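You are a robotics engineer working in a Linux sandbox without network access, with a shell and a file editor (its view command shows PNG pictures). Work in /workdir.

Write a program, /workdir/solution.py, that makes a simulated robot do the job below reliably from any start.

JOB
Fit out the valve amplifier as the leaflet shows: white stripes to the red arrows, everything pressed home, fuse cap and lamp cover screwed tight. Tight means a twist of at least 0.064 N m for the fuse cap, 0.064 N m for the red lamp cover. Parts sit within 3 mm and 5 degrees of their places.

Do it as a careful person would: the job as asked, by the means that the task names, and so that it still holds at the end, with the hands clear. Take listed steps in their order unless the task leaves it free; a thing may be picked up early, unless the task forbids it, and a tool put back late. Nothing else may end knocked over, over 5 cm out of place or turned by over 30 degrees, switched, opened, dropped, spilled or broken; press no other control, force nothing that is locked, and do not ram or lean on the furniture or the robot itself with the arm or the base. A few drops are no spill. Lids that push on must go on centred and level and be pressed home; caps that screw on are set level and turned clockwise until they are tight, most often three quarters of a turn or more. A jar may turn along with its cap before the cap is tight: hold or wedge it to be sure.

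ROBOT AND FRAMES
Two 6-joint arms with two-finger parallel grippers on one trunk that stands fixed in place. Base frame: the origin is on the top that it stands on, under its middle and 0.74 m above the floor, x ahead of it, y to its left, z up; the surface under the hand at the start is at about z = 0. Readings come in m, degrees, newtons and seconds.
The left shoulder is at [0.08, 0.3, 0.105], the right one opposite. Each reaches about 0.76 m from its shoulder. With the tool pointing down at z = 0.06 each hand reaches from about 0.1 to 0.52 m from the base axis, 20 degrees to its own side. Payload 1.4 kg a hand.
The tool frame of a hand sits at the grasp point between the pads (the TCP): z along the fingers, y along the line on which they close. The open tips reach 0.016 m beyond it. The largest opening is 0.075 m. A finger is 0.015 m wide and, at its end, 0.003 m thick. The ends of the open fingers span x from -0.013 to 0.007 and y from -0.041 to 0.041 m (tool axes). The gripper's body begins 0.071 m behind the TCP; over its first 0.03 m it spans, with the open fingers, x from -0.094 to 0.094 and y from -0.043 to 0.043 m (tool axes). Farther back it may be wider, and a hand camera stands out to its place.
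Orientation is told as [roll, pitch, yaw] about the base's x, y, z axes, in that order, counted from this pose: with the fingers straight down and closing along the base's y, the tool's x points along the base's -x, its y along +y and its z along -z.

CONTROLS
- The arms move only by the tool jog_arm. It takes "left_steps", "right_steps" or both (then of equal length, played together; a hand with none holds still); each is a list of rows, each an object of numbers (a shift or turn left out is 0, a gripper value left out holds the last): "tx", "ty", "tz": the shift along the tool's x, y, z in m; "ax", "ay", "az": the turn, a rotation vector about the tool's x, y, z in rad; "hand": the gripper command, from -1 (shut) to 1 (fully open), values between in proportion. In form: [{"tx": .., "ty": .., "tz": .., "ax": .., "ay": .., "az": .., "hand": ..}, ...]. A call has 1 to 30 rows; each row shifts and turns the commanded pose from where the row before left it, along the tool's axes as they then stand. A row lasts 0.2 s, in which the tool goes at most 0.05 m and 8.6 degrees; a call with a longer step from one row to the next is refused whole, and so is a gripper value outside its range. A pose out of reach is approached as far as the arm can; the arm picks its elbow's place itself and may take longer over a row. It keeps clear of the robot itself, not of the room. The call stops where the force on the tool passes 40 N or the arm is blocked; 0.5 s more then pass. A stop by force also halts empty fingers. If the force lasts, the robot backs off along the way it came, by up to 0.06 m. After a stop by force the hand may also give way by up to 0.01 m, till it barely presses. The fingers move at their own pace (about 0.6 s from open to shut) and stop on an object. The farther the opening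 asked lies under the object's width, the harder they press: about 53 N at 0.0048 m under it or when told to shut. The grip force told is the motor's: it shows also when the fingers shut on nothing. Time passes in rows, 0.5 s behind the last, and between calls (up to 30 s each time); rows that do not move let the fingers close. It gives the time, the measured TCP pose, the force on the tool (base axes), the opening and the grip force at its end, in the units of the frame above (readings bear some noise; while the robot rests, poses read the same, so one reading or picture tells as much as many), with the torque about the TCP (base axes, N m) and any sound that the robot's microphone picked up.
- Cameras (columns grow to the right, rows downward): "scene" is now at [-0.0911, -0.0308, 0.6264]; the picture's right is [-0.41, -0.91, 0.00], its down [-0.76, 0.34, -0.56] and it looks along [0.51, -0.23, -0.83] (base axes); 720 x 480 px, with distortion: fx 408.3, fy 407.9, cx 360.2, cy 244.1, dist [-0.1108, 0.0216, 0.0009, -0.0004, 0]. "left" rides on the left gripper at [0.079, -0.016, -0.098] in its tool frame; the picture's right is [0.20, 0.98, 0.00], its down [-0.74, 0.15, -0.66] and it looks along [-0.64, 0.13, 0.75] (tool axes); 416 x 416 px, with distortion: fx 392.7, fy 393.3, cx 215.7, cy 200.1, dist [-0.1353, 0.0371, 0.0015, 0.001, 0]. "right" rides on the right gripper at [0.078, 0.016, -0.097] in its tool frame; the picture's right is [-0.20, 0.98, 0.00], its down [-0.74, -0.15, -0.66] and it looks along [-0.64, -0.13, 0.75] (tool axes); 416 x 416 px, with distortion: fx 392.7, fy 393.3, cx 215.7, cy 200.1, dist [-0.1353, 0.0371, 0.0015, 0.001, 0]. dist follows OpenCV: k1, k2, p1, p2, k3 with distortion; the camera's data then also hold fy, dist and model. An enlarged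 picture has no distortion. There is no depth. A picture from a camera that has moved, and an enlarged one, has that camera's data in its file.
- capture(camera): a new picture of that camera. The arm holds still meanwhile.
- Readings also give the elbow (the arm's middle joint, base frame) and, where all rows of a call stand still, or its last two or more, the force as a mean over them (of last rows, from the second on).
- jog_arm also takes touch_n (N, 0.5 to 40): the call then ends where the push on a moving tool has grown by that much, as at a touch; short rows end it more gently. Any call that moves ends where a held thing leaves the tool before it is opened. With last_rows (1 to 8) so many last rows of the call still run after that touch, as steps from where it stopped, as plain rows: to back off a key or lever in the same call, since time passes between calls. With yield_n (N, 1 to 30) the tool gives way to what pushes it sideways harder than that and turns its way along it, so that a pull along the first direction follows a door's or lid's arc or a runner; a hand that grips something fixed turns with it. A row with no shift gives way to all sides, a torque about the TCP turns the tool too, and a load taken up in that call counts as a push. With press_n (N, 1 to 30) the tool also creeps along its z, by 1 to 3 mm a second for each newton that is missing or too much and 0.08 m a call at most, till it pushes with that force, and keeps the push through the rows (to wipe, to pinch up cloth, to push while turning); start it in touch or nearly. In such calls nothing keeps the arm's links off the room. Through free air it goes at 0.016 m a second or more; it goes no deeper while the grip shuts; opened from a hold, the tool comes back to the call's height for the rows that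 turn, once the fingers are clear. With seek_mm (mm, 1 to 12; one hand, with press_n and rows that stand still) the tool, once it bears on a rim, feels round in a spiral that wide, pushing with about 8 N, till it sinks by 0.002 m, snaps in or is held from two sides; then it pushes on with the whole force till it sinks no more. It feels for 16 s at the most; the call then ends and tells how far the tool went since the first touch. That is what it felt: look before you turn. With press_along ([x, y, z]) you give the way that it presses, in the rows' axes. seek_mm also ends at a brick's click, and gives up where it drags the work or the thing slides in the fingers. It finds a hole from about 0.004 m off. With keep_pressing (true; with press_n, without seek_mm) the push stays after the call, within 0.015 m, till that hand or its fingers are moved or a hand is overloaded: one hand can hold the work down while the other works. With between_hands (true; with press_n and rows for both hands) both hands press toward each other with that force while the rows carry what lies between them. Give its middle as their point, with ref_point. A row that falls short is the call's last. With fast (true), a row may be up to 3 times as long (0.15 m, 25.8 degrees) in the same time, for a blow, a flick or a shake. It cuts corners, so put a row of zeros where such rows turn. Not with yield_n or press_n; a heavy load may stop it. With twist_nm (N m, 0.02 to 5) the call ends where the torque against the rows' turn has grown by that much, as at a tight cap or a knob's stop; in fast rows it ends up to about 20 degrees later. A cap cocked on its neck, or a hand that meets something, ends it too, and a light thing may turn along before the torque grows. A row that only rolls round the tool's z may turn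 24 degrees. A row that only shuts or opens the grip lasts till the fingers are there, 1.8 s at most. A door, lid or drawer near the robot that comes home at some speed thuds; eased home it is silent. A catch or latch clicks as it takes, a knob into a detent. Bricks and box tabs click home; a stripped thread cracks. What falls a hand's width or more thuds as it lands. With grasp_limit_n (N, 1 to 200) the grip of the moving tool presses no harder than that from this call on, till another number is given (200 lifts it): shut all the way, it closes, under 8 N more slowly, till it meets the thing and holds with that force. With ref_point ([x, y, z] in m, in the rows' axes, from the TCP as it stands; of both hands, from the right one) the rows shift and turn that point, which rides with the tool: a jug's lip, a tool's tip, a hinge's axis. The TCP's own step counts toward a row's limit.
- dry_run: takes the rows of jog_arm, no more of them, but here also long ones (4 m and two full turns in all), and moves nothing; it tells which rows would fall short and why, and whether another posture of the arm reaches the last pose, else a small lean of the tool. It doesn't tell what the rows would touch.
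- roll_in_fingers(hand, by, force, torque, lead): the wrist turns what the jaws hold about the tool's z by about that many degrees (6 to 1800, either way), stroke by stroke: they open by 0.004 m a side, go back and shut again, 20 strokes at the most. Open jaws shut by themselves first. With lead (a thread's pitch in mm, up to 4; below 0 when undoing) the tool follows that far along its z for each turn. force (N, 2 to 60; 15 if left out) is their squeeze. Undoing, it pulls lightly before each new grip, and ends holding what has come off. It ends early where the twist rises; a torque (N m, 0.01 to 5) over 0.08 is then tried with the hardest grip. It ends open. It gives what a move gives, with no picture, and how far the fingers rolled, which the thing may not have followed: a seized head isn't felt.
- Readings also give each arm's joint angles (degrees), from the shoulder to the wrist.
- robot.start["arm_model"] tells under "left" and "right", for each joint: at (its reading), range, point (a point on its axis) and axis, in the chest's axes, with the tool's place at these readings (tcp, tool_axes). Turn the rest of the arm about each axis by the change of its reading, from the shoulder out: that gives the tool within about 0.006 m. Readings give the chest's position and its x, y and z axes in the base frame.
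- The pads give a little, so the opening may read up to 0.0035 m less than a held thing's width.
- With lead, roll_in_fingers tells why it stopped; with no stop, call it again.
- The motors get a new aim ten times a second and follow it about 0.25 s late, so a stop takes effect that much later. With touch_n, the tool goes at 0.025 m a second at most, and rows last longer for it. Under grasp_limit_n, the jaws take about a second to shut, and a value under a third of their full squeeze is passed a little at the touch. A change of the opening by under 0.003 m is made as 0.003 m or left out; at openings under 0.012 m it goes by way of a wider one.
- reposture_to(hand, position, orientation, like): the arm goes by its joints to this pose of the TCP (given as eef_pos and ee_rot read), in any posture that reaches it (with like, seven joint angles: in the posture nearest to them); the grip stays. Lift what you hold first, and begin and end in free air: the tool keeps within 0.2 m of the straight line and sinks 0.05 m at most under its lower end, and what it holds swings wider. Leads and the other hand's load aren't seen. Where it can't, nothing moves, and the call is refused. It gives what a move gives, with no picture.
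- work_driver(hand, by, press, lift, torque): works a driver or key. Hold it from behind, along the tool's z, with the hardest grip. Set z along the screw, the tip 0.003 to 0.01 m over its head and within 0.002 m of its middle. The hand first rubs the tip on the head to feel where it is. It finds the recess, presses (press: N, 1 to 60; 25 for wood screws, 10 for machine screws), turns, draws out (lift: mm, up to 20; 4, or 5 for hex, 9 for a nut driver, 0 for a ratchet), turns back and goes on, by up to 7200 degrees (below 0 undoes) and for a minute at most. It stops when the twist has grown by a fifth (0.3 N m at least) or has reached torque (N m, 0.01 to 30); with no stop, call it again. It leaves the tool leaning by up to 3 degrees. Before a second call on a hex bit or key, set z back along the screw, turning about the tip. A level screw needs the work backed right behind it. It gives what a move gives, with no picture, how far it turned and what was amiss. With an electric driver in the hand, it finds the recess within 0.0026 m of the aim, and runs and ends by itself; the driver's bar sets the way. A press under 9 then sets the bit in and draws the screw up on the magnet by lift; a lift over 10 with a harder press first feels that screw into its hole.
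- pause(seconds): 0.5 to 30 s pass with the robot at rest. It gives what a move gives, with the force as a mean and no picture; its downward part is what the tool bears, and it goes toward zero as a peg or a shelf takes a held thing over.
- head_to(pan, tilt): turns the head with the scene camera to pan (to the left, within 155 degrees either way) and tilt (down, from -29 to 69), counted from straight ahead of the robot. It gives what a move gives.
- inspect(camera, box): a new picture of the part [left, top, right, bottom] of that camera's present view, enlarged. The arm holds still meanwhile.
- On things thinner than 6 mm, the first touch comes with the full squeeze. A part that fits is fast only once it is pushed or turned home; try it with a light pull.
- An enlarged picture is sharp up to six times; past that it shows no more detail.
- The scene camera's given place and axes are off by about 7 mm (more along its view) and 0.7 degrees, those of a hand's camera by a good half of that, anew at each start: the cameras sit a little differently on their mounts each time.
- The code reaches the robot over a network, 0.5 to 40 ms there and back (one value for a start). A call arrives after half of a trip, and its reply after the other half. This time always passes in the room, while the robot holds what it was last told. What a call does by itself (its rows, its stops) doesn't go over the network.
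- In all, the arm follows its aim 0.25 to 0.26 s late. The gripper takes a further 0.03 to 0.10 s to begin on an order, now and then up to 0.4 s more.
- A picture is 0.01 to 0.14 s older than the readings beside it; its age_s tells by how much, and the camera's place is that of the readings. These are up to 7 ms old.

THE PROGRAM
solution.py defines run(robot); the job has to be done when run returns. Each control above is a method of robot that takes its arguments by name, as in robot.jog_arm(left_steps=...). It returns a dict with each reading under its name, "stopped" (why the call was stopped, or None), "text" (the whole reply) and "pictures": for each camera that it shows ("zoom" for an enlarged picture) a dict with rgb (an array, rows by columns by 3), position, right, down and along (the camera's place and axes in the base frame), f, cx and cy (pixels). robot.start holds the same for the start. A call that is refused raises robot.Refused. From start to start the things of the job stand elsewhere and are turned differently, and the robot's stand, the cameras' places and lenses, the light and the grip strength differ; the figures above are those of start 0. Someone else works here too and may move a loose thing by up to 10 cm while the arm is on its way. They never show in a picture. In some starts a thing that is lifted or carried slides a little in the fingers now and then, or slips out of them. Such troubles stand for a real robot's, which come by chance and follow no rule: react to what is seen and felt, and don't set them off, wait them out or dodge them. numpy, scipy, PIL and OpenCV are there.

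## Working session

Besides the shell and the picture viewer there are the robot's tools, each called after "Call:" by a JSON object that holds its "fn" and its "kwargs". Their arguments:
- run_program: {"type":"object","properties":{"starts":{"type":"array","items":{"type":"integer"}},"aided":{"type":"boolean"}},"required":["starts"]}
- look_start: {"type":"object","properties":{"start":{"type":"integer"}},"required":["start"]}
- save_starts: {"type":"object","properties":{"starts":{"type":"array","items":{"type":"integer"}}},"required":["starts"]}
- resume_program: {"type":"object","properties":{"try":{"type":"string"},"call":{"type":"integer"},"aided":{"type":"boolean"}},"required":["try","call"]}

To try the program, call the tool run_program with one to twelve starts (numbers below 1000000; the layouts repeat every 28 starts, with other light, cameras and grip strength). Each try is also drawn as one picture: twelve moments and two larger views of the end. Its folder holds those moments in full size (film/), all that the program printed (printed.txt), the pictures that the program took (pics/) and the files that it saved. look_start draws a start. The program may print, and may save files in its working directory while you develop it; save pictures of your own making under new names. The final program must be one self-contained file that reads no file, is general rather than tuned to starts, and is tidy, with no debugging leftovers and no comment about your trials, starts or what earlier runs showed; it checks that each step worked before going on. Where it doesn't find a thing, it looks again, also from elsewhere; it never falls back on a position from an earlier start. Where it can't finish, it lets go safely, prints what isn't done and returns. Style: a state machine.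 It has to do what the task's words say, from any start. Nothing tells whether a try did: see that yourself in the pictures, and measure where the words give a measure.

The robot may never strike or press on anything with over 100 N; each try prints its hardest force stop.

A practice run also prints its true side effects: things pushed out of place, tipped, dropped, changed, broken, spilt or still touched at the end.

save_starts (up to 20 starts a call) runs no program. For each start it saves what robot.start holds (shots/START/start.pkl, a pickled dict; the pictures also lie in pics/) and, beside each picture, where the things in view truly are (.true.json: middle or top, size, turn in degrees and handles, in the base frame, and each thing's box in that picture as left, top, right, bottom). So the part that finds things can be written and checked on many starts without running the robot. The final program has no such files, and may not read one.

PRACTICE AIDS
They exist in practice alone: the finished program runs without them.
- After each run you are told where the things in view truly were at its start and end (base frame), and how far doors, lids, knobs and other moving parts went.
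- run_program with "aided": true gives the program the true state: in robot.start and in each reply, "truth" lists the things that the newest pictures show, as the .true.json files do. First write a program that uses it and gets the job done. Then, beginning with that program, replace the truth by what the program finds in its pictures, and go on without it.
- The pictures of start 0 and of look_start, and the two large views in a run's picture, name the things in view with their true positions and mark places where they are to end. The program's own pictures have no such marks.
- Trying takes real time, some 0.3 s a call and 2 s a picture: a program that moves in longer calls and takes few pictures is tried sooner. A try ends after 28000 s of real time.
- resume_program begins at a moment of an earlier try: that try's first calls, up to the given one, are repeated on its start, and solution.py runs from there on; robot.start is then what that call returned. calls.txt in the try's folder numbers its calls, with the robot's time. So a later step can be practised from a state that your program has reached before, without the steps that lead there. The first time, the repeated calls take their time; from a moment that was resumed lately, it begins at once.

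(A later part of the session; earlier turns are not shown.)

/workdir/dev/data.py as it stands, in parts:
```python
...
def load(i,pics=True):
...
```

```bash
cd /workdir; cat dev/wrap.py
```

```text
"""Dev harness: logs states, saves annotated pictures and a record of looks."""
import sys,time,pickle,warnings,traceback,os; sys.path.insert(0,'/workdir/dev'); warnings.simplefilter('ignore')
import sol
from sol import *
np.set_printoptions(precision=1,suppress=True,linewidth=220)
_f=open('log.txt','w'); _t=time.time(); J=[None]; TR=[[]]; TC=[None]; N=[0]; LIMIT=[1500]
def L(*a): print('%4.0f'%(J[0].rig.reply['clock'] if J[0] else 0),*a,file=_f,flush=True)
def extra(r): return ' | '.join(l for l in r['text'].split('\n') if not l.startswith(('left_','right_','chest','head','clock','left joints','right joints','truth')))
def around(obj,name,after=None,before=None):
    f=getattr(obj,name)
    def g(*a,**k):
        s=before(*a,**k) if before else None
        r=f(*a,**k)
        if after: after(r,s,*a,**k)
        return r
    setattr(obj,name,g)
def ch(p): return apply(inverse(J[0].bench.chassis),p)*1000
def truth_of(part):
    if TC[0] is None or J[0].bench is None: return None
    G=J[0].bench.chassis@inverse(TC[0]); T=[(apply(G,t['centre']),t) for t in TR[0] if t['name']==part.kind.name and 'centre' in t]
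    if not T: return None
    c,t=min(T,key=lambda e:np.linalg.norm(e[0]-part.middle)); return c,wrap(t.get('yaw',0)*DEG+heading(G[:3,0])),t.get('tilt')
def vs(part):
    t=truth_of(part)
    return '' if t is None else 'err %s tyaw %.0f/%.0f ttilt %s'%((part.middle-t[0])*1000,t[1]/DEG,heading(part.frame[:3,0 if part.stands else 2])/DEG,t[2])
def line(im,p,pts,col,closed=False):
    px=p.project(pts)
    if px.min()>-3000: cv2.polylines(im,[np.round((px*2+.5)*16).astype(np.int32)],closed,col,1,cv2.LINE_AA,4)
def outline(im,p,kind,frame,col):
    for h in (0,kind.length) if not kind.stripe else (.002,.014,.033,kind.length):
        line(im,p,apply(frame,kind.radius_at(h)*circle(24)+h*UP),col,True)
    if kind.stripe: line(im,p,apply(frame,[(.0143,0,.012),(.0143,0,.016)]),(0,0,255))
def shot(tag,sight,part,**k):
    N[0]+=1; p=sight.picture; im=cv2.resize(p.rgb[...,::-1].copy(),None,fx=2,fy=2,interpolation=cv2.INTER_CUBIC)
    outline(im,p,part.kind,part.frame,(0,255,0)); cv2.putText(im,'%d %s %s'%(N[0],tag,part.kind.name),(5,22),0,.7,(0,255,255),2)
    os.makedirs('m',exist_ok=True); cv2.imwrite('m/%03d.jpg'%N[0],im); rig=J[0].rig; B=J[0].bench
    d=dict(p.__dict__); d['rgb']=cv2.imencode('.png',p.rgb)[1]
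    pickle.dump(dict(tag=tag,pic=d,kind=part.kind.name,frame=part.frame,truth=truth_of(part),gains=J[0].eyes.gains[p.camera],joints={s:rig.joints(s) for s in SIDES},width={s:rig.width(s) for s in SIDES},
      chassis=B.chassis,rack=B.rack,tray=B.tray,leaflet=B.leaflet,parts=[(q.kind.name,q.frame,q.quality,q.fitted) for q in B.parts if q is not part],**k),open('m/%03d.pkl'%N[0],'wb'))
    return '#%d'%N[0]
def harness(robot,steps=None,kinds=None):
    job=Job(robot); J[0]=job; rig=job.rig
    if steps:
        for s in job.seats: s.done=s.step not in steps or bool(kinds and s.kind not in kinds)
    FO=lambda side:np.array(rig.reply[side+'_contact_force'])
    def jogged(side,joints,*a,**k): Q['jog']=np.reshape(joints,(-1,6))
    around(rig,'jog',before=jogged)
    def called(r,s,control,**k):
        if 'truth' in r and control in('capture','inspect'):
            TR[0]=r['truth']
            for t in r['truth']:
                if t['name']=='amplifier chassis': TC[0]=flat_pose(*t['centre'][:2],(t['yaw']+90)*DEG)@pose(place=(-.0045,.002,0))
        if r.get('stopped') or 'heard' in r['text'] or 'out of reach' in r['text']: L('   !',control,extra(r)[:300])
        if 'out of reach' in r['text'] and control=='jog_arm': L('     rows',np.round(Q['jog'][::3]/DEG).astype(int).tolist())
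    around(rig,'call',called)
    for st in State:
        if st is State.DONE: continue
        def make(st,f):
            def g():
                t=time.process_time()
                if rig.reply['clock']>LIMIT[0] and st is State.CHOOSE: L('TIME LIMIT'); return State.FINISH
                if rig.reply['clock']>LIMIT[0]+150: raise RuntimeError('time limit')
                try: r=f()
                except Trouble as e: L('TROUBLE in',st.value,':',e); raise
                B=job.bench; x=''
                if st in(State.SURVEY,State.SEARCH): x=str([(k.name,int(B.missing(k))) for k in KINDS if B.missing(k)])+' unseen %d'%len(job.eyes.unseen)
                if st is State.CHOOSE and r is State.APPROACH: x='=== %s at %s stands %d may_seat %d cost %.1f %s'%(job.part.kind.name,ch(job.part.middle),job.part.stands,job.may_seat,job.pick.cost,job.pick.side)
                if st is State.CARRY: x='-> %s %s'%('SEAT' if isinstance(job.place,Seat) else 'hole' if isinstance(job.place,Hole) else 'stand' if job.frame[2,2]>.8 else 'lay',ch(job.frame[:3,3]))+' toolz %s'%(rig.tool(job.arms.side)[:3,2]*100)
                L(st.value,'cpu %.1f'%(time.process_time()-t),x); return r
            return g
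        setattr(job,st.value,make(st,getattr(job,st.value)))
    def refitted(r,s,sight,bench,part,*a):
        if sight.picture.camera!='scene' and part is job.part: L('   check',shot('check',sight,part,prior=s),'q %.2f'%r,'moved',(part.frame[:3,3]-s[:3,3])*1000,'stripe',int(part.stripe_seen),'or',int(part.oriented),vs(part))
    around(sol,'refit',refitted,lambda sight,bench,part,*a:part.frame.copy())
    Q={}
    _fs=sol.find_stripe
    def held(r,s,sight,part,tool):
        Q.update(held=r)
        if r<.5*part.kind.least: L('   MISTAKEN',shot('hand',sight,part,prior=part.frame,level=None),'q %.2f'%r,vs(part))
    around(sol,'fit_held',held); around(sol,'find_stripe',lambda r,s,*a:Q.update(stripe=r))
    around(Eyes,'register',lambda r,s,*a:Q.update(reg=r))
    around(Bench,'push_chassis',None,lambda b,c:L('   CHASSIS PUSHED',step_between(b.chassis,c)*1000))
    around(Eyes,'give_up',lambda r,s,e,part:L('   GIVE UP',part.kind.name,ch(part.middle)))
    around(rig.calibration,'take_in_level',lambda r,s,p,point,level:L('   level %.1f'%((point[2]-level)*1000),'->',(apply(r,point)-point)*1000))
    def looked(r,s,eyes,target=None,level=None):
        part=eyes.arms.held; d=step_between(s,eyes.arms.grip)
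        L('   inhand',shot('hand',r,part,prior=rig.tool(eyes.arms.side)@s,level=level),'q %.2f'%Q['held'],'reg',Q['reg'],'stripe',int(Q.get('stripe',0)),'d',d[:3]*1000,d[3:]/DEG,'foot',ch(part.frame[:3,3]),vs(part))
    around(Eyes,'look_in_hand',looked,lambda eyes,*a,**k:eyes.arms.grip.copy())
    around(Eyes,'find_holder',lambda r,s,eyes,sight,kind,place:L('   holder',ch(r),'d',(r-place)*1000))
    around(sol,'rack_holes',lambda r,s,*a:Q.update(holes=len(r[0])))
    def racked(r,s,eyes,sight,doubt):
        B=job.bench; c=sight.picture.camera; d=(sight.picture.frame@inverse(s[1]))
        L('   rack',c,'n',Q['holes'],r,'el %.0f'%(np.arcsin(-sight.picture.frame[2,2])/DEG),'d',(B.rack[:2,3]-s[0][:2,3])*1000,'%.1f'%(heading((inverse(s[0])@B.rack)[:3,0])/DEG),'cam moved',(apply(d,B.rack[:3,3])-B.rack[:3,3])*1000,Rotation.from_matrix(d[:3,:3]).as_rotvec()/DEG)
    around(Eyes,'find_rack',racked,lambda eyes,sight,doubt:(job.bench.rack.copy(),sight.picture.frame.copy()))
    around(rig,'push',lambda r,s,side,point,force:L('   push',force,'foot',ch(apply(rig.tool(side),point)),'F',FO(side)))
    around(sol,'pinched',None,lambda *a:sys._getframe(2).f_code.co_name=='take' and L('   take w %.1f'%(rig.width(job.pick.side)*1000),'miss',(rig.tool(job.pick.side)-job.pick.tool)[:3,3]*1000,'F',FO(job.pick.side),'toolz',job.pick.tool[:3,2]*100,'lean %.0f'%(np.arccos(-job.pick.tool[:3,2]@job.part.frame[:3,2])/DEG)))
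    around(Hands,'settle_at',lambda r,s,h,tool,*a:rig.reply['clock']-s>2.4 and L('   settled in %.1f s'%(rig.reply['clock']-s),(rig.tool(job.arms.side)-tool)[:3,3]*1000),lambda *a:rig.reply['clock'])
    around(sol,'fit_near',lambda r,s,sight,*a:Q.update(near=r,sight=sight))
    def confirmed(r,s,eyes,part):
        f,m=Q['near']; x=''; p=Part(part.kind,f.copy())
        if part.kind.stripe: x='stripe %d %.1f'%(_fs(Q['sight'],p),wrap(heading(p.frame[:3,0])-heading(job.bench.chassis[:3,0])-np.pi)/DEG)
        t=truth_of(part)
        if t and part.kind.stripe: x+=' TRUEYAW %.1f'%(wrap(t[1]-heading(job.bench.chassis[:3,0]))/DEG)
        L('   CONFIRM',shot('confirm',Q['sight'],p,prior=part.frame),part.kind.name,'q %.2f'%m,'d',(f[:3,3]-part.frame[:3,3])*1000,'tilt %.1f'%(np.arccos(f[2,2])/DEG),vs(part),x)
    around(Eyes,'find_seated',confirmed)
    foot=lambda:ch(apply(rig.tool(job.arms.side),job.arms.grip[:3,3]))
    around(Hands,'slide_in',lambda r,s,h,place,frame,way:L('   slide',way,'->',r,'foot',foot(),'aim',ch(frame[:3,3])))
    around(Hands,'lower_in',lambda r,s,h,place,frame:L('   lower ->',r,'foot',foot(),'aim',ch(frame[:3,3])))
    around(Hands,'touch_rim',lambda r,s,h,place,frame:L('   touch_rim ->',r,'foot',foot(),'aim',ch(frame[:3,3])))
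    around(Hands,'stir',None,lambda h,frame,height,radius:L('   stir %.1f from'%(radius*1000),foot(),'F',FO(job.arms.side)))
    around(Descent,'hover_at',lambda r,s,d,*a:L('   hover miss',d.miss()*1000))
    around(rig,'twist',lambda r,s,side:L('   twist %.2f'%r,'w %.1f'%(rig.width(side)*1000),'z %.1f'%(rig.tool(side)[2,3]*1000),'F',FO(side)))
    around(rig,'would_reach',lambda r,s,side,tool:r or L('   would not reach',side,own_arm_gaps(side,joints_for(side,tool))*1000))
    return job
def go(job):
    try: job.run()
    except Exception: L(traceback.format_exc()); print('CRASH')
    L('END real %.0f cpu %.0f'%(time.time()-_t,time.process_time()))
def inject(job,what,kinds):
    """practice-only faults: what in unseen/stripe/drop/dropmat/dropin"""
    left={k:2 if what=='unseen' else 1 for k in kinds}; rig=job.rig
    def due():
        if job.part and left.get(job.part.kind,0)>0: left[job.part.kind]-=1; L('INJECT',what); return True
    def drop():
        s=job.arms.side; rig.set_fingers(s,rig.width(s)+.012); rig.call('pause',seconds=1); rig.glide(s,shifted(rig.tool(s),.03*UP)); rig.set_fingers(s,0)
    if what in('unseen','stripe'):
        f=Eyes.find_seated
        def g(e,part):
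            r=f(e,part)
            if what=='unseen': return None if due() else r
            if r and r.stripe_seen and rig.latches()>0 and due(): r.frame=r.frame@spun(6*DEG)
            return r
        Eyes.find_seated=g
    elif what=='dropin': around(Hands,'press_home',None,lambda *a:due() and (drop(),job.hands.make_sure_of_hold()))
    elif what=='drop': around(Hands,'insert',None,lambda *a:due() and drop())
    elif what=='dropmat': around(job,'carry',None,lambda *a:due() and (drop(),job.hands.make_sure_of_hold()))
```

View /workdir/runs/040_start46/film.png

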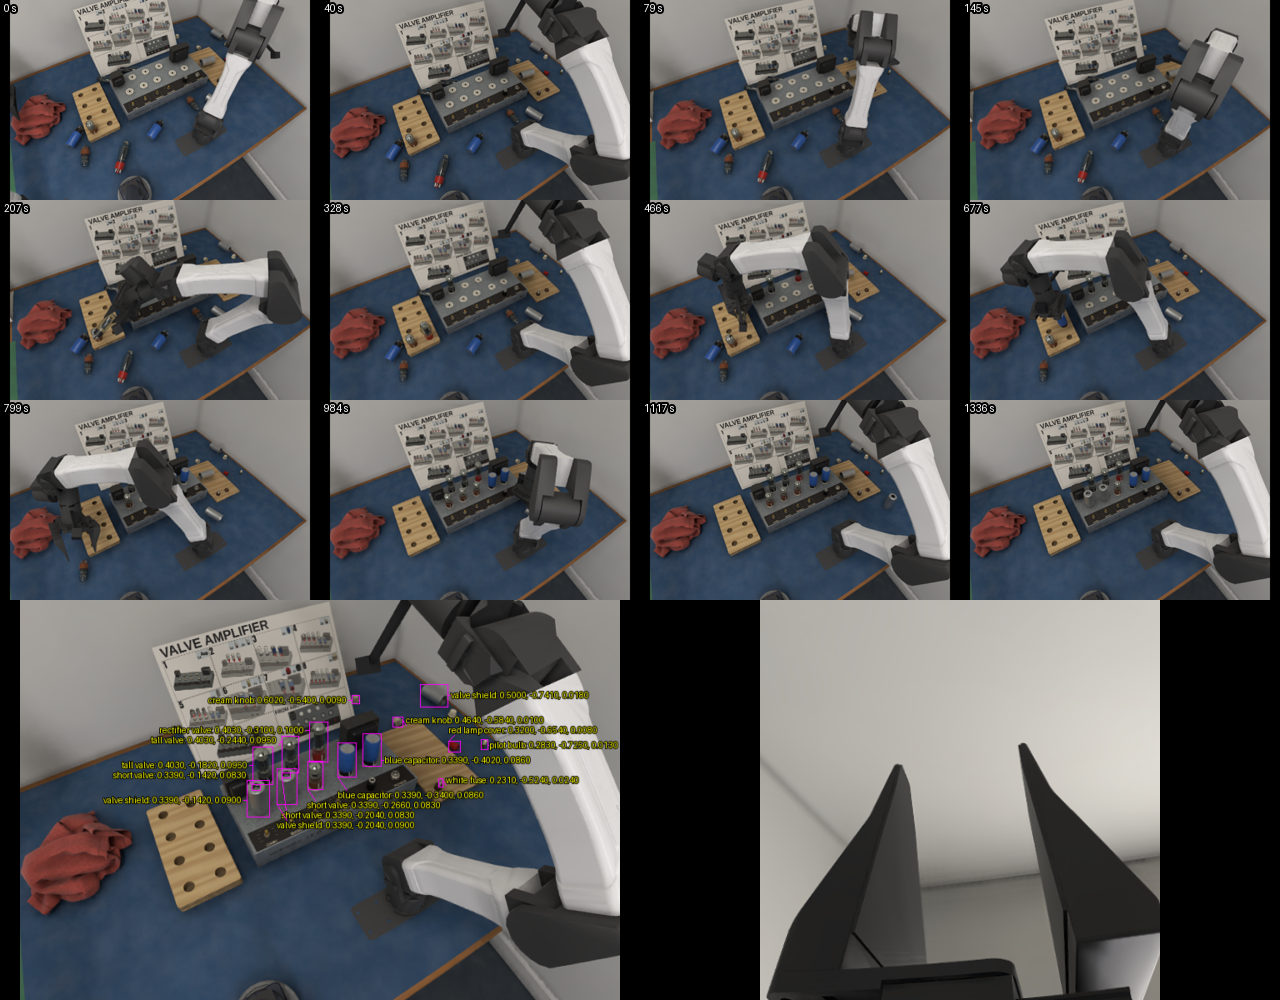

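```bash
cd /workdir; cat src/70_plan.py
```

```text
# ----------------------------------------------------------------------------
# Planning how a part gets to its seat, by way of rests where it is gripped anew
# ----------------------------------------------------------------------------

PARK = np.array([0, -45, 100, 20, 90, 0]) * DEG
SPINS = 24
SPIN_STEP = 2 * np.pi / SPINS
LEANS = np.array([0] + [sign * lean for lean in (8, 16, 24, 32, 40, 45, 50, 55, 60, 68, 79, 90, 105, 120) for sign in (1, -1)]) * DEG
FINGER_ROOM, PAD_GIVE, LEAST_GAP, LEAST_MARGIN, HOVER = 0.005, 0.001, 0.003, 3 * DEG, 0.035
HOPELESS, ARC_STEP = 20.0, 8 * DEG
DECK_RESTS = [(-0.066, -0.045), (0.03, 0.155), (0.0, -0.168)]
RACK_RESTS = [(-0.062, 0.0), (0.062, 0.0)]
TRAY_RESTS = [(x, y) for x in (-0.045, 0.02, 0.085) for y in (-0.04, 0.04)]


@functools.cache
def grasps_of(kind):
    """The ways to hold a part: for each the side, the opening and the tool's pose in the part's frame.

    The fingers close across the axis. With no lean they point down along it; the hand's camera is on the x side.
    """
    heights, solids, grasps = np.linspace(0, kind.length, 100), Part(kind, pose()).solids(), []
    for height, lean in itertools.product(np.array(kind.holds) * MM, LEANS):
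        bite = np.clip(kind.radius_at(height) - 0.006, 0.002, 0.006)
        tool = pose(axis_turn(1, lean) @ np.diag([1, -1, -1]), (0, 0, height)) @ pose(place=(0, 0, bite - TIP_Z))
        x, _, z = apply(inverse(tool), heights[:, None] * UP).T
        radius = kind.radius_at(heights[(z < TIP_Z) & (z > -0.04) & (x < FINGER_EDGE_X) & (x > finger_back(z))]).max()
        for side in SIDES:
            palm = hand_spheres(side, 0)
            palm = palm[palm[:, 2] < -0.06]
            if radius < kind.radius_at(height) + 0.0012 and gaps(solids, apply(tool, palm[:, :3]), palm[:, 3], floor=False) > 0.006:
                grasps.append((side, 2 * (kind.radius + FINGER_ROOM), tool))
    return grasps


def margins(calibration, side, joints):
    return joint_margin(joints - calibration.joint_errors(side, np.zeros(6)))


def empty_hand(side, opening, solids):
    """A router for the open hand while the other arm is parked."""
    return Router(side, solids + idle_arm(other_side(side), PARK), hand_spheres(side, opening))


def room_for(calibration, router, tools):
    """The gap round the arm at tool poses; -1 where it does not reach."""
    joints = joints_for(router.side, tools)
    good = margins(calibration, router.side, joints) > LEAST_MARGIN / 2
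    room = np.full(good.shape, -1.0)
    room[good] = router.gaps(joints[good])
    return room


def shut_gaps(solids, tools, widths):
    """How far the fingers stay from other things once they are shut to these widths."""
    shut, wide = hand_spheres("left", 0.0), hand_spheres("left", 1.0)
    fingers = (shut + (wide - shut) * np.asarray(widths)[..., None, None])[..., wide[:, 1] != shut[:, 1], :]
    return gaps(solids, apply(tools, fingers[..., :3]), fingers[..., 3], floor=False)


def way_off(calibration, router, tool, length):
    """The shift, between the fingers, by which the tool best gets clear from a pose, and the least gap on that way."""
    back, inward = -tool[:3, 2], unit((arm_root(router.side) - tool[:3, 3]) * (1, 1, 0))
    ways = np.array([back, back + 0.5 * UP, back + 2 * UP, UP, UP + 0.5 * inward, back + UP + inward, back + 0.5 * inward, back + 2 * inward])
    ways = length * unit(ways - np.outer(ways @ tool[:3, 1], tool[:3, 1]))
    shares = np.array([0.15, 0.4, 0.7, 1.0])
    room = room_for(calibration, router, shifted(tool, ways[:, None] * shares[:, None]))
    best = np.argmax(np.minimum(room, 0.002 + 0.01 * shares).sum(1) + 3 * np.minimum(room.min(1), 0.003) - 0.0002 * np.arange(len(ways)))
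    return ways[best], room[best].min()


def way_from(calibration, bench, part, side, opening, tool):
    """The same for the open hand, so far that it is well clear of the part."""
    router, hand = empty_hand(side, opening, bench.obstacles([part]) + part.solids()), hand_spheres(side, opening)
    way = None
    for length in (HOVER, 0.05, 0.065, 0.08):
        longer, room = way_off(calibration, router, tool, length)
        if way is not None and room < 0:
            break
        way = longer
        if gaps(part.solids(), apply(shifted(tool, way), hand[:, :3]), hand[:, 3], floor=False) > 0.009:
            break
    return way, room


@dataclass(eq=False)
class Rest:
    """A pose in which a part may be, but for its spin, and how far it has to be lifted from there."""

    frame: np.ndarray
    lift: float = 0.02
    cost: float = 0.0


class Hole(Rest):
    """A rest in the rack, which a valve finds as it does a seat."""

    rim = RACK_TOP - 0.002
    ledges, play, slide, slant = (rim,), 0.0008, 0.0065, 20 * DEG


@dataclass
class Pick:
    """How a part is taken: the open hand comes to the tool pose from that pose shifted by the way."""

    cost: float
    side: str
    opening: float
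    tool: np.ndarray
    way: np.ndarray


def rest_of(part):
    """The rest in which a part is, and its spin there."""
    if part.stands:
        return Rest(part.frame, max(part.depth + 0.007, 0.02)), 0
    frame = along_axis(part.frame[:3, 2], part.frame[:3, 3])
    return Rest(frame), round(heading((inverse(frame) @ part.frame)[:3, 0]) / SPIN_STEP)


def free_rests(bench, part, solids):
    """Places where a part can be put down: lying on the mat, standing on something flat, or in the rack."""
    kind, spots = part.kind, level_grid((0.1, 0.56), (-0.8, 0.7), 0.0, 0.025).reshape(-1, 3)
    spots = spots[on_mat(bench.site, spots, 0.08)]
    room = np.min([gaps(solids, spots[:, None] + height * UP, 0.0, floor=False) for height in (0.003, 0.03)], 0)
    reach = np.min([abs(np.linalg.norm(spots - arm_root(side) * (1, 1, 0), axis=1) - 0.3) for side in SIDES], 0)
    merit, rests = np.where((room > min(kind.length / 2 + 0.012, FAR - 0.001)) & (reach < 0.2), room - 0.1 * reach, -np.inf), []
    for _ in range(14):
        spot = spots[np.argmax(merit)]
        if np.isinf(merit.max()):
            break
        merit[np.linalg.norm(spots - spot, axis=1) < 0.08] = -np.inf
        feet, axes = bench.laid(kind, np.tile(spot, (12, 1)), heading(circle(12)))
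        rests += [Rest(along_axis(axis, foot), cost=0.2) for foot, axis in zip(feet, axes)]
        if kind.radius > 0.004 and not kind.stripe:
            rests.append(Rest(pose(place=spot), cost=0.1))
    raised = [Hole(bench.rack @ flat_pose(*hole, 0, RACK_FOOT), 0.032, 0.3) for hole in RACK_HOLES if kind.stripe]
    for frame, top, places in ((bench.chassis, DECK_Z, DECK_RESTS), (bench.rack, RACK_TOP, RACK_RESTS), (bench.tray, TRAY_TOP, TRAY_RESTS)):
        raised += [Rest(frame @ flat_pose(*place, 0, top), cost=0.3) for place in places if 0.006 < kind.radius < 0.012]
    above = [rest.frame[:3, 3] + (rest.lift - 0.02 + kind.radius + 0.012) * UP for rest in raised]
    return rests + list(itertools.compress(raised, gaps(solids, np.reshape(above, (-1, 1, 3)), kind.radius, floor=False) > 0.006))


def crowding(gap):
    return 0.8 * np.clip(1.3 - gap / 0.01, 0, 1) ** 2 + 0.15 * np.clip(1 - gap / 0.03, 0, 1)


class Reaches:
    """All the ways in which an arm can hold a part at some rests; the fields are arrays of equal length."""

    def __init__(self, calibration, solids, part, rests, grasps, slant=0.15):
        frames, lifts = np.reshape([rest.frame for rest in rests], (-1, 4, 4)), np.array([rest.lift for rest in rests])
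        holds = spun(np.arange(SPINS) * SPIN_STEP)[:, None] @ np.array([tool for _, _, tool in grasps])
        upward = np.einsum("ri,sgij->rsgj", frames[:, 2, :3], holds[..., :3, 1:3])
        level = (upward[..., 1] < -0.45) & (abs(upward[..., 0]) < slant)
        cameras = np.array([tool @ calibration.mount(side) for side, _, tool in grasps])[:, :3, 3]
        facing, rows = abs(unit(cameras - UP * part.kind.length / 2)[:, 2]), []
        hidden = 0.3 * (facing > END_ON) + 0.5 * (facing > np.cos(13 * DEG)) * bool(part.kind.stripe)
        for side, opening in sorted({grasp[:2] for grasp in grasps}):
            rest, spin, grasp = np.nonzero(level & [grasp[:2] == (side, opening) for grasp in grasps])
            tools = frames[rest] @ holds[spin, grasp]
            joints, above = (joints_for(side, shifted(tools, share * lifts[rest, None] * UP)) for share in (0, 1))
            margin = np.minimum(margins(calibration, side, joints), margins(calibration, side, above))
            good, router = np.flatnonzero(margin > LEAST_MARGIN), empty_hand(side, opening, solids)
            for batch in np.array_split(good, 1 + len(good) // 400):
                gap = router.gaps(joints[batch])
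                cost = crowding(gap) + 0.2 * np.clip(1 - margin[batch] / (15 * DEG), 0, 1) + 0.25 * (1 + tools[batch, 2, 2])
                cost += abs(tools[batch, 2, 1]) + hidden[grasp[batch]] + part.dislike(side, joints[batch])
                rows.append(np.column_stack([rest[batch], spin[batch], grasp[batch], cost, joints[batch]])[gap > LEAST_GAP])
        table = np.concatenate(rows)
        self.rest, self.spin, self.grasp = table[:, :3].T.astype(int)
        self.cost, self.joints = table[:, 3], table[:, 4:]

    def least(self, rows, count, values):
        """For each row and spin, the least of these ways' costs added to a table's values at the opposite spin."""
        best = np.full((count, SPINS), np.inf)
        np.minimum.at(best, rows, self.cost[:, None] + np.take_along_axis(values, (self.spin[:, None] - np.arange(SPINS)) % SPINS, 1))
        return best


def detour(posture, joints):
    """The cost of getting from where the arm is; it makes a new plan keep to the last one."""
    return 0.3 * np.tanh(sweep(posture, joints) / 8)


class TightSpot:
    """The search for some hold on a part that is too far away or too close to other things for the plain ones.

    A hold is given by the tool's three angles, the height on the part, how far the fingertips pass
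    its axis, where across the pads that lies, how much the way in is steeper than the tool, and how
    much nearer one finger comes to the part than the other.
    """

    def __init__(self, calibration, solids, part, side, posture, haste):
        self.calibration, self.part, self.side, self.posture, self.haste = calibration, part, side, posture, haste
        kind, self.router = part.kind, empty_hand(side, 0.0, solids)
        self.low = np.array([-75 * DEG, -60 * DEG, -np.pi, 0.018 if kind.stripe else 0.003, 0.0015, -0.01, 0.0, -kind.radius / 4])
        self.high = np.array([75 * DEG, 60 * DEG, np.pi, kind.length - 0.004, 0.008, 0.004, 1.5, kind.radius / 4])
        heights = np.union1d(kind.heights, np.linspace(0, kind.length, 9))[:, None, None]
        self.skin = apply(part.frame, (heights * UP + kind.radius_at(heights) * circle(12)).reshape(-1, 3))
        self.shut = hand_spheres(side, 0.0)
        self.parting = hand_spheres(side, 1.0) - self.shut

    def holds(self, values):
        """Tool poses, openings and ways in."""
        pitch, slant, roll, height, bite, across, steeper, aside = np.clip(values, self.low, self.high).T
        turn = axis_turn(2, heading(self.part.middle - arm_root(self.side))) @ axis_turn(1, pitch) @ axis_turn(0, slant)
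        pad = np.column_stack([np.maximum(across, finger_back(TIP_Z - bite) + 0.003), 0 * bite, TIP_Z - bite])
        tools = pose(turn @ axis_turn(2, roll) @ TOOL_DOWN, self.part.point(height)) @ pose(place=-pad)
        x, y, z = np.moveaxis(apply(inverse(tools), self.skin), -1, 0)
        between = (z < TIP_Z + 0.006) & (x < FINGER_EDGE_X + 0.006) & (x > finger_back(z) - 0.006)
        half = np.maximum(np.where(between, abs(y), 0).max(1), self.part.kind.radius_at(height))
        return shifted(tools, aside[:, None] * tools[:, :3, 1]), 2 * (half + 0.0035), HOVER * unit(steeper[:, None] * UP - tools[:, :3, 2])

    def rate(self, values):
        """How good holds are, and their least gaps."""
        tools, openings, ways = self.holds(values)
        skew = np.arcsin(np.minimum(abs(tools[:, :3, 1] @ self.part.frame[:3, 2]), 1))
        path = joints_for(self.side, shifted(tools, np.array([0, 0.5, 1])[:, None, None] * ways))
        good = (margins(self.calibration, self.side, path).min(0) > LEAST_MARGIN) & (openings < FULL_OPENING)
        good &= (skew < 25 * DEG) | (self.part.kind.length < 0.03)
        palm, room = self.shut[self.shut[:, 2] < -0.06], np.full(len(values), -1.0)
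        if good.any():
            self.router.on_tool = self.shut + self.parting * openings[good, None, None]
            room[good] = np.min([self.router.gaps(joints[good]) for joints in path] + [
                gaps(self.part.solids(), apply(tools[good], palm[:, :3]), palm[:, 3], floor=False),
                shut_gaps(self.router.solids, tools[good], 2 * self.part.kind.radius_at(values[good, 3]) - PAD_GIVE)], 0)
        merit = np.minimum(room, 0.007) + 0.8 * np.clip(values[:, 4], 0, 0.005) - 0.007 * np.minimum(skew, 100 * DEG - skew)
        bother = 0.01 * self.haste * detour(self.posture, path[2]) + 0.003 * self.part.dislike(self.side, path[0])
        bother -= 0.3 * np.minimum(own_arm_gaps(self.side, path[0]), 0)
        lean = np.arccos(np.clip(-tools[:, :3, 2] @ self.part.frame[:3, 2], -1, 1))
        if self.part.kind.length < 0.05:
            bother += 0.004 * np.clip(lean - 50 * DEG, 0, 50 * DEG) + 0.1 * abs(values[:, 3] - self.part.kind.holds[-1] * MM)
        return merit - np.nan_to_num(bother) - 0.002 * abs(tools[:, 2, 1]) - 0.6 * abs(values[:, 7]), room

    def picks(self):
        """Some good holds that differ from one another; after setbacks, a light brush against other things is put up with."""
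        values = np.random.default_rng(self.part.setbacks).uniform(self.low, self.high, (6000, len(self.low)))
        least = 0.0005 - 0.001 * min(self.part.setbacks, 3)
        merits, found = self.rate(values)[0], []
        spread = (self.high - self.low) * (0.06, 0.06, 0.025, 0.15, 0.2, 0.2, 0.2, 0.2)
        while len(found) < 6 and merits.max() > -0.5:
            seed = values[np.argmax(merits)]
            merits[np.linalg.norm(values[:, :3] - seed[:3], axis=1) < 0.5] = -1
            found.append(seed + climb(lambda offsets, _: self.rate(seed + offsets)[0], spread, 8, 64))
        holds = zip(*self.rate(np.array(found)), *self.holds(np.array(found))) if found else ()
        return [Pick(HOPELESS / 2 - 100 * merit, self.side, opening, tool, way) for merit, room, tool, opening, way in holds if room > least]


class Plan:
    """What it costs to bring a part to one of some seats, from each rest and each grasp, at each spin of its stripe.

    Rests keep clear of the later solids, which are those of the parts still to be seated.
    """

    def __init__(self, calibration, bench, part, seats, later):
        self.calibration, self.bench, self.part, self.seats, self.later = calibration, bench, part, seats, later
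        kind, solids = part.kind, bench.obstacles([part]) + later
        self.grasps = grasps_of(kind)
        self.rests = free_rests(bench, part, solids)
        between = Reaches(calibration, solids, part, self.rests, self.grasps)
        self.to_seat = np.full((len(self.grasps), SPINS), np.inf)
        ways = self.seat_ways(self.grasps)
        np.minimum.at(self.to_seat, (ways.grasp, ways.spin), ways.cost)
        if not kind.stripe:
            self.to_seat[:] = self.to_seat.min(1, keepdims=True)
        self.by_rest = np.full(self.to_seat.shape, np.inf)
        for _ in range(4):
            onward = between.least(between.rest, len(self.rests), np.minimum(self.to_seat, self.by_rest)[between.grasp])
            self.from_rest = np.minimum(onward, HOPELESS) + np.array([1 + rest.cost for rest in self.rests])[:, None]
            self.by_rest = between.least(between.grasp, len(self.grasps), self.from_rest[between.rest])

    def seat_ways(self, grasps):
        kind = self.part.kind
        rests = [Rest(seat.frame(self.bench.chassis), seat.lift) for seat in self.seats]
        ways = Reaches(self.calibration, self.bench.obstacles([self.part]), self.part, rests, grasps)
        lean = np.array([np.arctan2(-tool[0, 2], -tool[2, 2]) for _, _, tool in grasps])[ways.grasp]
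        ways.cost += (10 if kind in SCREWED else 4) * ((lean - 12 * DEG) / (45 * DEG)) ** 2
        foot = apply(inverse(np.array([tool @ self.calibration.mount(side) for side, _, tool in grasps])), [(0, 0, -self.seats[0].view)])[:, 0]
        ways.cost += 6 * np.maximum(-foot[:, 1] / foot[:, 2] - 0.36, 0)[ways.grasp]
        if kind.stripe:
            turn = abs(wrap(ways.spin * SPIN_STEP))
            ways.cost += np.where((turn < 50 * DEG) & (lean > -20 * DEG), 0.3 * turn, np.inf)
        return ways

    def pick(self, may_seat, rig, haste=1):
        """How the part is best taken from where it is, or None; the more haste, the nearer to where the arms stand."""
        rest, spin = rest_of(self.part)
        solids, postures = self.bench.obstacles([self.part]), {side: rig.joints(side) for side in SIDES}
        ways = Reaches(self.calibration, solids, self.part, [rest], self.grasps, 0.3)
        facing = abs(wrap(np.arange(SPINS) * SPIN_STEP)) < 1.5 * SPIN_STEP
        direct = may_seat & (facing | self.part.stripe_seen | (not self.part.kind.stripe))
        onward = np.minimum(np.where(direct, self.to_seat, np.inf), self.by_rest)
        now = np.array([postures[side] for side, _, _ in self.grasps])[ways.grasp]
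        costs = ways.cost + onward[ways.grasp, (ways.spin - spin) % SPINS] + haste * detour(now, ways.joints)
        for index in np.argsort(costs)[:min(25, np.sum(costs < HOPELESS))]:
            side, opening, _ = self.grasps[ways.grasp[index]]
            tool = tool_pose(side, ways.joints[index])
            way, room = way_from(self.calibration, self.bench, self.part, side, opening, tool)
            width = 2 * self.part.kind.radius_at(pinched(self.part.kind, inverse(tool) @ self.part.frame)[1]) - PAD_GIVE
            if min(room, shut_gaps(solids, tool, width)) > 0.002 and rig.would_reach(side, tool):
                return Pick(costs[index], side, opening, tool, way)
        picks = [pick for side in SIDES for pick in TightSpot(self.calibration, solids, self.part, side, postures[side], haste).picks()]
        return next((pick for pick in sorted(picks, key=lambda pick: pick.cost) if rig.would_reach(pick.side, pick.tool)), None)

    def puts(self, side, opening, grip, may_seat, may_rack):
        """The seats and rests for a part that is held so, best first, each with the part's pose there."""
        spin = heading(inverse(grip)[:3, 1]) + np.pi / 2
        whole, choices = round(spin / SPIN_STEP), []
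        if may_seat:
            turn = whole * SPIN_STEP if self.part.kind.stripe else spin
            ways = self.seat_ways([(side, opening, spun(-turn) @ inverse(grip))])
            costs = np.where((ways.spin == whole % SPINS) | (not self.part.kind.stripe), ways.cost, np.inf)
            choices += [(cost, self.seats[rest], self.seats[rest].frame(self.bench.chassis) @ spun(at * SPIN_STEP - turn))
                        for cost, rest, at in zip(costs, ways.rest, ways.spin)]
        solids = self.bench.obstacles([self.part])
        router = empty_hand(side, opening, solids)
        for rests, later in ((self.rests, self.later), (self.rests, []), (self.tipped_rests(), [])):
            ways = Reaches(self.calibration, solids + later, self.part, rests, [(side, opening, spun(-spin) @ inverse(grip))], 0.75)
            costs = ways.cost + (self.from_rest[ways.rest, (ways.spin - whole) % SPINS] if rests is self.rests else 0)
            choices += [(cost, rests[rest], rests[rest].frame @ spun(at * SPIN_STEP - spin))
                        for cost, rest, at in zip(costs, ways.rest, ways.spin) if may_rack or not isinstance(rests[rest], Hole)]
            for cost, place, frame in sorted((choice for choice in choices if np.isfinite(choice[0])), key=lambda choice: choice[0])[:40]:
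                column = shifted(frame @ inverse(grip), np.linspace(0, place.lift, 5)[:, None] * UP)
                if room_for(self.calibration, router, column).min() > 0.001:
                    yield place, frame
            choices = []

    def tipped_rests(self):
        """Poses on the mat from which the part falls over into a rest, for a hold that allows nothing better."""
        rests = []
        for rest, tip in itertools.product(self.rests, (-50 * DEG, -25 * DEG, 25 * DEG, 50 * DEG)):
            if abs(rest.frame[2, 2]) < 0.8 and (abs(tip) < 30 * DEG or self.part.kind.length < 0.05):
                frame = rest.frame @ pose(axis_turn(1, tip))
                middle = apply(rest.frame, UP * self.part.kind.length / 2) - apply(frame, UP * self.part.kind.length / 2)
                rests.append(Rest(shifted(frame, np.append(middle[:2], 0.0015 - Part(self.part.kind, frame).corners()[:, 2].min()))))
        return rests


def pressing_hold(calibration, bench, part):
    """How the fingertips best come down on the top of a part in its seat; or None."""
    kind = part.kind
    opening = 2 * (kind.radius_at(kind.length - 0.003) - 0.0045)
    tools = pose(axis_turn(1, LEANS[:11]) @ np.diag([1, -1, -1]), kind.length * UP) @ pose(place=-TIP_Z * UP)
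    grasps = [(side, opening, tool) for side in SIDES for tool in tools]
    ways = Reaches(calibration, bench.obstacles([part]), part, [Rest(part.frame, 0.01)], grasps)
    costs = ways.cost + 6 * (np.tile(LEANS[:11], 2)[ways.grasp] - 8 * DEG) ** 2
    for index in np.argsort(costs)[:25]:
        side = grasps[ways.grasp[index]][0]
        tool = tool_pose(side, ways.joints[index])
        way, room = way_from(calibration, bench, part, side, opening, shifted(tool, 0.004 * UP))
        if room > 0.002:
            return Pick(costs[index], side, opening, tool, way)
    return None


def turning_hold(calibration, bench, part):
    """The hold on a cap in which it can be turned farthest, and the tool's poses clockwise from there; or None for both."""
    spins, holds = -np.arange(0, 2 * np.pi - 0.01, ARC_STEP), []
    for side, opening, grasp in grasps_of(part.kind):
        tools = pose(place=part.frame[:3, 3]) @ spun(spins) @ grasp
        room = room_for(calibration, empty_hand(side, opening, bench.obstacles([part])), tools)
        joints = joints_for(side, tools)
        free = (room > 0.004) & (sweep(joints, np.roll(joints, 1, 0)) < 3) & (grasp[2, 2] < -0.6)
        free &= apply(grasp, TIP_Z * UP)[2] < part.kind.holds[0] * MM
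        for first in np.flatnonzero(free):
            arc = (first + np.arange(min(np.argmin(np.roll(free, -first)), 20))) % len(spins)
            if len(arc) > 3:
                cost = 20 / len(arc) + crowding(room[arc].min()) + 3 * (1 + grasp[2, 2]) + part.dislike(side, joints[first])
                holds.append((cost, side, opening, tools[arc]))
    for cost, side, opening, tools in sorted(holds, key=lambda hold: hold[0])[:25]:
        way, room = way_from(calibration, bench, part, side, opening, tools[0])
        if room > 0.002:
            return Pick(cost, side, opening, tools[0], way), tools
    return None, None
```

```bash
cd /workdir; cat dev/rec.py; cat /tmp/w/f3.py; cat dev/symb.py; python3 - <<'E'
import pickle,numpy as np
np.set_printoptions(precision=3,suppress=True)
d=pickle.load(open('runs/040_start46/m/144.pkl','rb'))
print(d['chassis'][:3,3], d['leaflet'][:3,3])
for n,f,q,fit in d['parts']:
    if not fit: print(n,f[:3,3],f[:3,2],round(q,2))
E
```

```text
from data import *
KIND={k.name:k for k in KINDS+[FUSE_POST,LAMP_POST]}
def recs(pattern,tags=None,kinds=None):
    out=[]
    for f in sorted(glob.glob('/workdir/runs/'+pattern+'/m/*.pkl')):
        d=pickle.load(open(f,'rb'))
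        if (tags and d['tag'] not in tags) or (kinds and not any(k in d['kind'] for k in kinds)): continue
        d['p']=thaw(d['pic']); d['name']=f.split('/')[3].replace('start','')+'#'+f[-7:-4]; out.append(d)
    return out
def bench_for(d):
    B=Bench(d['chassis']); B.rack,B.tray,B.leaflet=d['rack'],d['tray'],d['leaflet']; B.parts=[Part(KIND[n],f,quality=q,fitted=x) for n,f,q,x in d['parts']]; return B
def sight_for(d,B=None):
    B=B or bench_for(d); return Sight(d['p'],d['gains'],Screens(bodies_for(d,B,d['p'].camera)+[s.corners() for p in B.parts if p.sure for s in p.solids()]))
def unroll(p,frame,zr,half,res=.00008):
    """picture resampled on the plane through the axis that faces the camera"""
    F=along_axis(frame[:3,2],frame[:3,3],p.frame[:3,3]-frame[:3,3])
    z,y=np.meshgrid(np.arange(*zr,res),np.arange(-half,half,res))
    return np.ascontiguousarray(sample(p.rgb,p.project(apply(F,np.stack([0*y,y,z],-1))))[...,::-1])
def overlay(d,kind,frame,s,size=460,text=''):
    p=d['p']; loc,_=CONTOURS[kind].edges(apply(inverse(frame),p.frame[:3,3]),max(kind.radius/MM/14,.4)); P=apply(frame,loc); ok=s.sees(P); px=p.project(P[ok] if ok.any() else P)
    c=(px.min(0)+px.max(0))/2; k=size/(np.ptp(px,axis=0).max()*1.15+10); M=np.array([[k,0,size/2-k*c[0]],[0,k,size/2-k*c[1]]])
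    im=cv2.warpAffine(p.rgb[...,::-1].copy(),M,(size,size),flags=cv2.INTER_CUBIC); im=(255*(im/255)**.75).astype(np.uint8)
    for x in (px-c)*k+size/2: cv2.circle(im,tuple(np.round(x*16).astype(int)),12,(0,255,0),-1,cv2.LINE_AA,4)
    cv2.putText(im,d['name']+' '+text,(3,14),0,.45,(0,255,255)); return im
def shape_of(d):
    k=KIND[d['kind']]; return FUSE_IN_STAND if k is FUSE and abs(d['frame'][2,3]-TRAY_TOP)<.003 and d['tag']!='hand' else k
import sys; sys.path.insert(0,'/workdir/dev')
from rec import *
import sol
d=pickle.load(open(f'/workdir/runs/039_start7/m/018.pkl','rb')); d['p']=thaw(d['pic']); d['name']='x'
B=bench_for(d); K=CAPACITOR; C=Calibration(pickle.load(open('/workdir/shots/7/start.pkl','rb')))
class R:
    def joints(s,side): return PARK
    def would_reach(s,*a): return True
f,a=B.laid(K,apply(B.chassis,(.351,.252,.017)),np.array(215*DEG)); p=Part(K,resting_frame(f,a),quality=1); B.parts.append(p)
seat=[s for s in leaflet_seats() if s.kind is K][0]
for p.setbacks in (0,3):
    pk=Plan(C,B,p,[seat],[]).pick(True,R()); print(pk and (pk.cost,pk.side,pk.opening,pk.tool[:3,2]*100))
print([np.linalg.norm(p.middle-arm_root(s)) for s in SIDES])
from data import *
KIND={k.name:k for k in KINDS}; LAY=pickle.load(open('/workdir/dev/layouts.pkl','rb'))
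def bench_of(i):
    d=LAY[i]; B=Bench(d['chassis']); B.rack,B.tray,B.leaflet=d['rack'],d['tray'],d['leaflet']; B.parts=[Part(KIND[n],resting_frame(f[:3,3],f[:3,2]),stripe_seen=True) for n,f in d['parts']]
    return B,Calibration(pickle.load(open(f'/workdir/shots/{i}/start.pkl','rb')))
def future(B,seats): return [s for seat in seats if not seat.done for s in Part(seat.kind,seat.frame(B.chassis)).solids()]
class PO:
    joints=lambda s:PARK
    would_reach=lambda s,t:own_arm_gaps(s,joints_for(s,t))[0]>-.012
def leg(B,C,p,seat,seats,may):
    pl=Plan(C,B,p,[seat],future(B,seats)); pk=pl.pick(may,PO)
    if not pk or pk.cost>HOPELESS: return ('NOPICK' if not pk else 'NOPLAN(seat %.1f)'%pl.to_seat.min())+str(apply(inverse(B.chassis),p.middle)[:2]*100),None
    grip=inverse(pk.tool)@p.frame; ch=next(pl.puts(pk.side,pk.opening,grip,may,True),None)
    if not ch: return 'NOPUT',None
    where,p.frame=ch; T=inverse(grip); lean=np.arctan2(-(spun(-heading(T[:3,1])-np.pi/2)@T)[0,2],-T[2,2])/DEG
    return '%s%s%.0f%s '%('!'*int(pk.cost>7),pk.side[0],lean,'S' if isinstance(where,Seat) else 'h' if isinstance(where,Hole) else 's' if p.stands else 'l'),where
def exposed(B,C,p,seats):
    step=min(s.step for s in seats if s.kind is p.kind)
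    before=[x for s in seats if not s.done and s.step<=step and not(s.kind is p.kind and sum(q.kind is p.kind and not q.done for q in seats)==1) for x in Part(s.kind,s.frame(B.chassis)).solids()]
    if gaps(before,p.middle+[[0,0,.05]],.09,floor=False)>.05: return False
    return Reaches(C,B.obstacles([p])+before,p,[rest_of(p)[0]],grasps_of(p.kind),.3).cost.min(initial=9)>1.1
if __name__=='__main__':
  for i in map(int,sys.argv[1:]):
    B,C=bench_of(i); seats=leaflet_seats(); t0=time.time(); o=[]; legs=0
    for p in B.parts:
        if exposed(B,C,p,seats):
            t,w=leg(B,C,p,[s for s in seats if s.kind is p.kind][0],seats,False); legs+=1; o.append('*'+p.kind.name[:4]+':'+t.strip())
    for seat in seats:
        parts=[p for p in B.parts if p.kind is seat.kind and not p.fitted]
        if not parts: o.append('-'); continue
        picks=[Plan(C,B,p,[seat],future(B,seats)).pick(True,PO) for p in parts]
        k=min(range(len(parts)),key=lambda k:picks[k].cost if picks[k] else 99); p=parts[k]; txt=seat.kind.name.split()[0][:4]+seat.kind.name.split()[1][:2]+':'
        for n in range(6):
            t,where=leg(B,C,p,seat,seats,True); txt+=t; legs+=1
            if not isinstance(where,Rest): break
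        else: txt+='LOOP'
        p.frame=seat.frame(B.chassis); p.fitted=seat.done=True; o.append(txt.strip())
    print(i,'legs',legs,'%.0fs'%(time.time()-t0),'|'.join(o),flush=True)
[ 0.333 -0.279  0.   ] [ 0.518 -0.283  0.   ]
red lamp cover [ 0.296 -0.664  0.009] [ 0.974  0.207 -0.087] 0.69
cream knob [ 0.477 -0.483 -0.   ] [-0.002  0.001  1.   ] 0.84
cream knob [ 0.592 -0.542 -0.001] [-0.007 -0.     1.   ] 0.76
cream knob [ 0.407 -0.748 -0.   ] [0.002 0.009 1.   ] 0.69
cream knob [ 0.437 -0.575  0.02 ] [ 0.996 -0.044 -0.079] 0.61
valve shield [ 0.332 -0.205  0.055] [0. 0. 1.] 0.76
valve shield [ 0.529 -0.349  0.017] [ 0.004  1.    -0.008] 0.53
pilot bulb [ 0.272 -0.73  -0.   ] [0.    0.002 1.   ] 0.62
fuse cap [ 0.508 -0.531  0.001] [-0.006 -0.001  1.   ] 0.73
white fuse [ 0.221 -0.527  0.008] [0.    0.012 1.   ] 0.8
```

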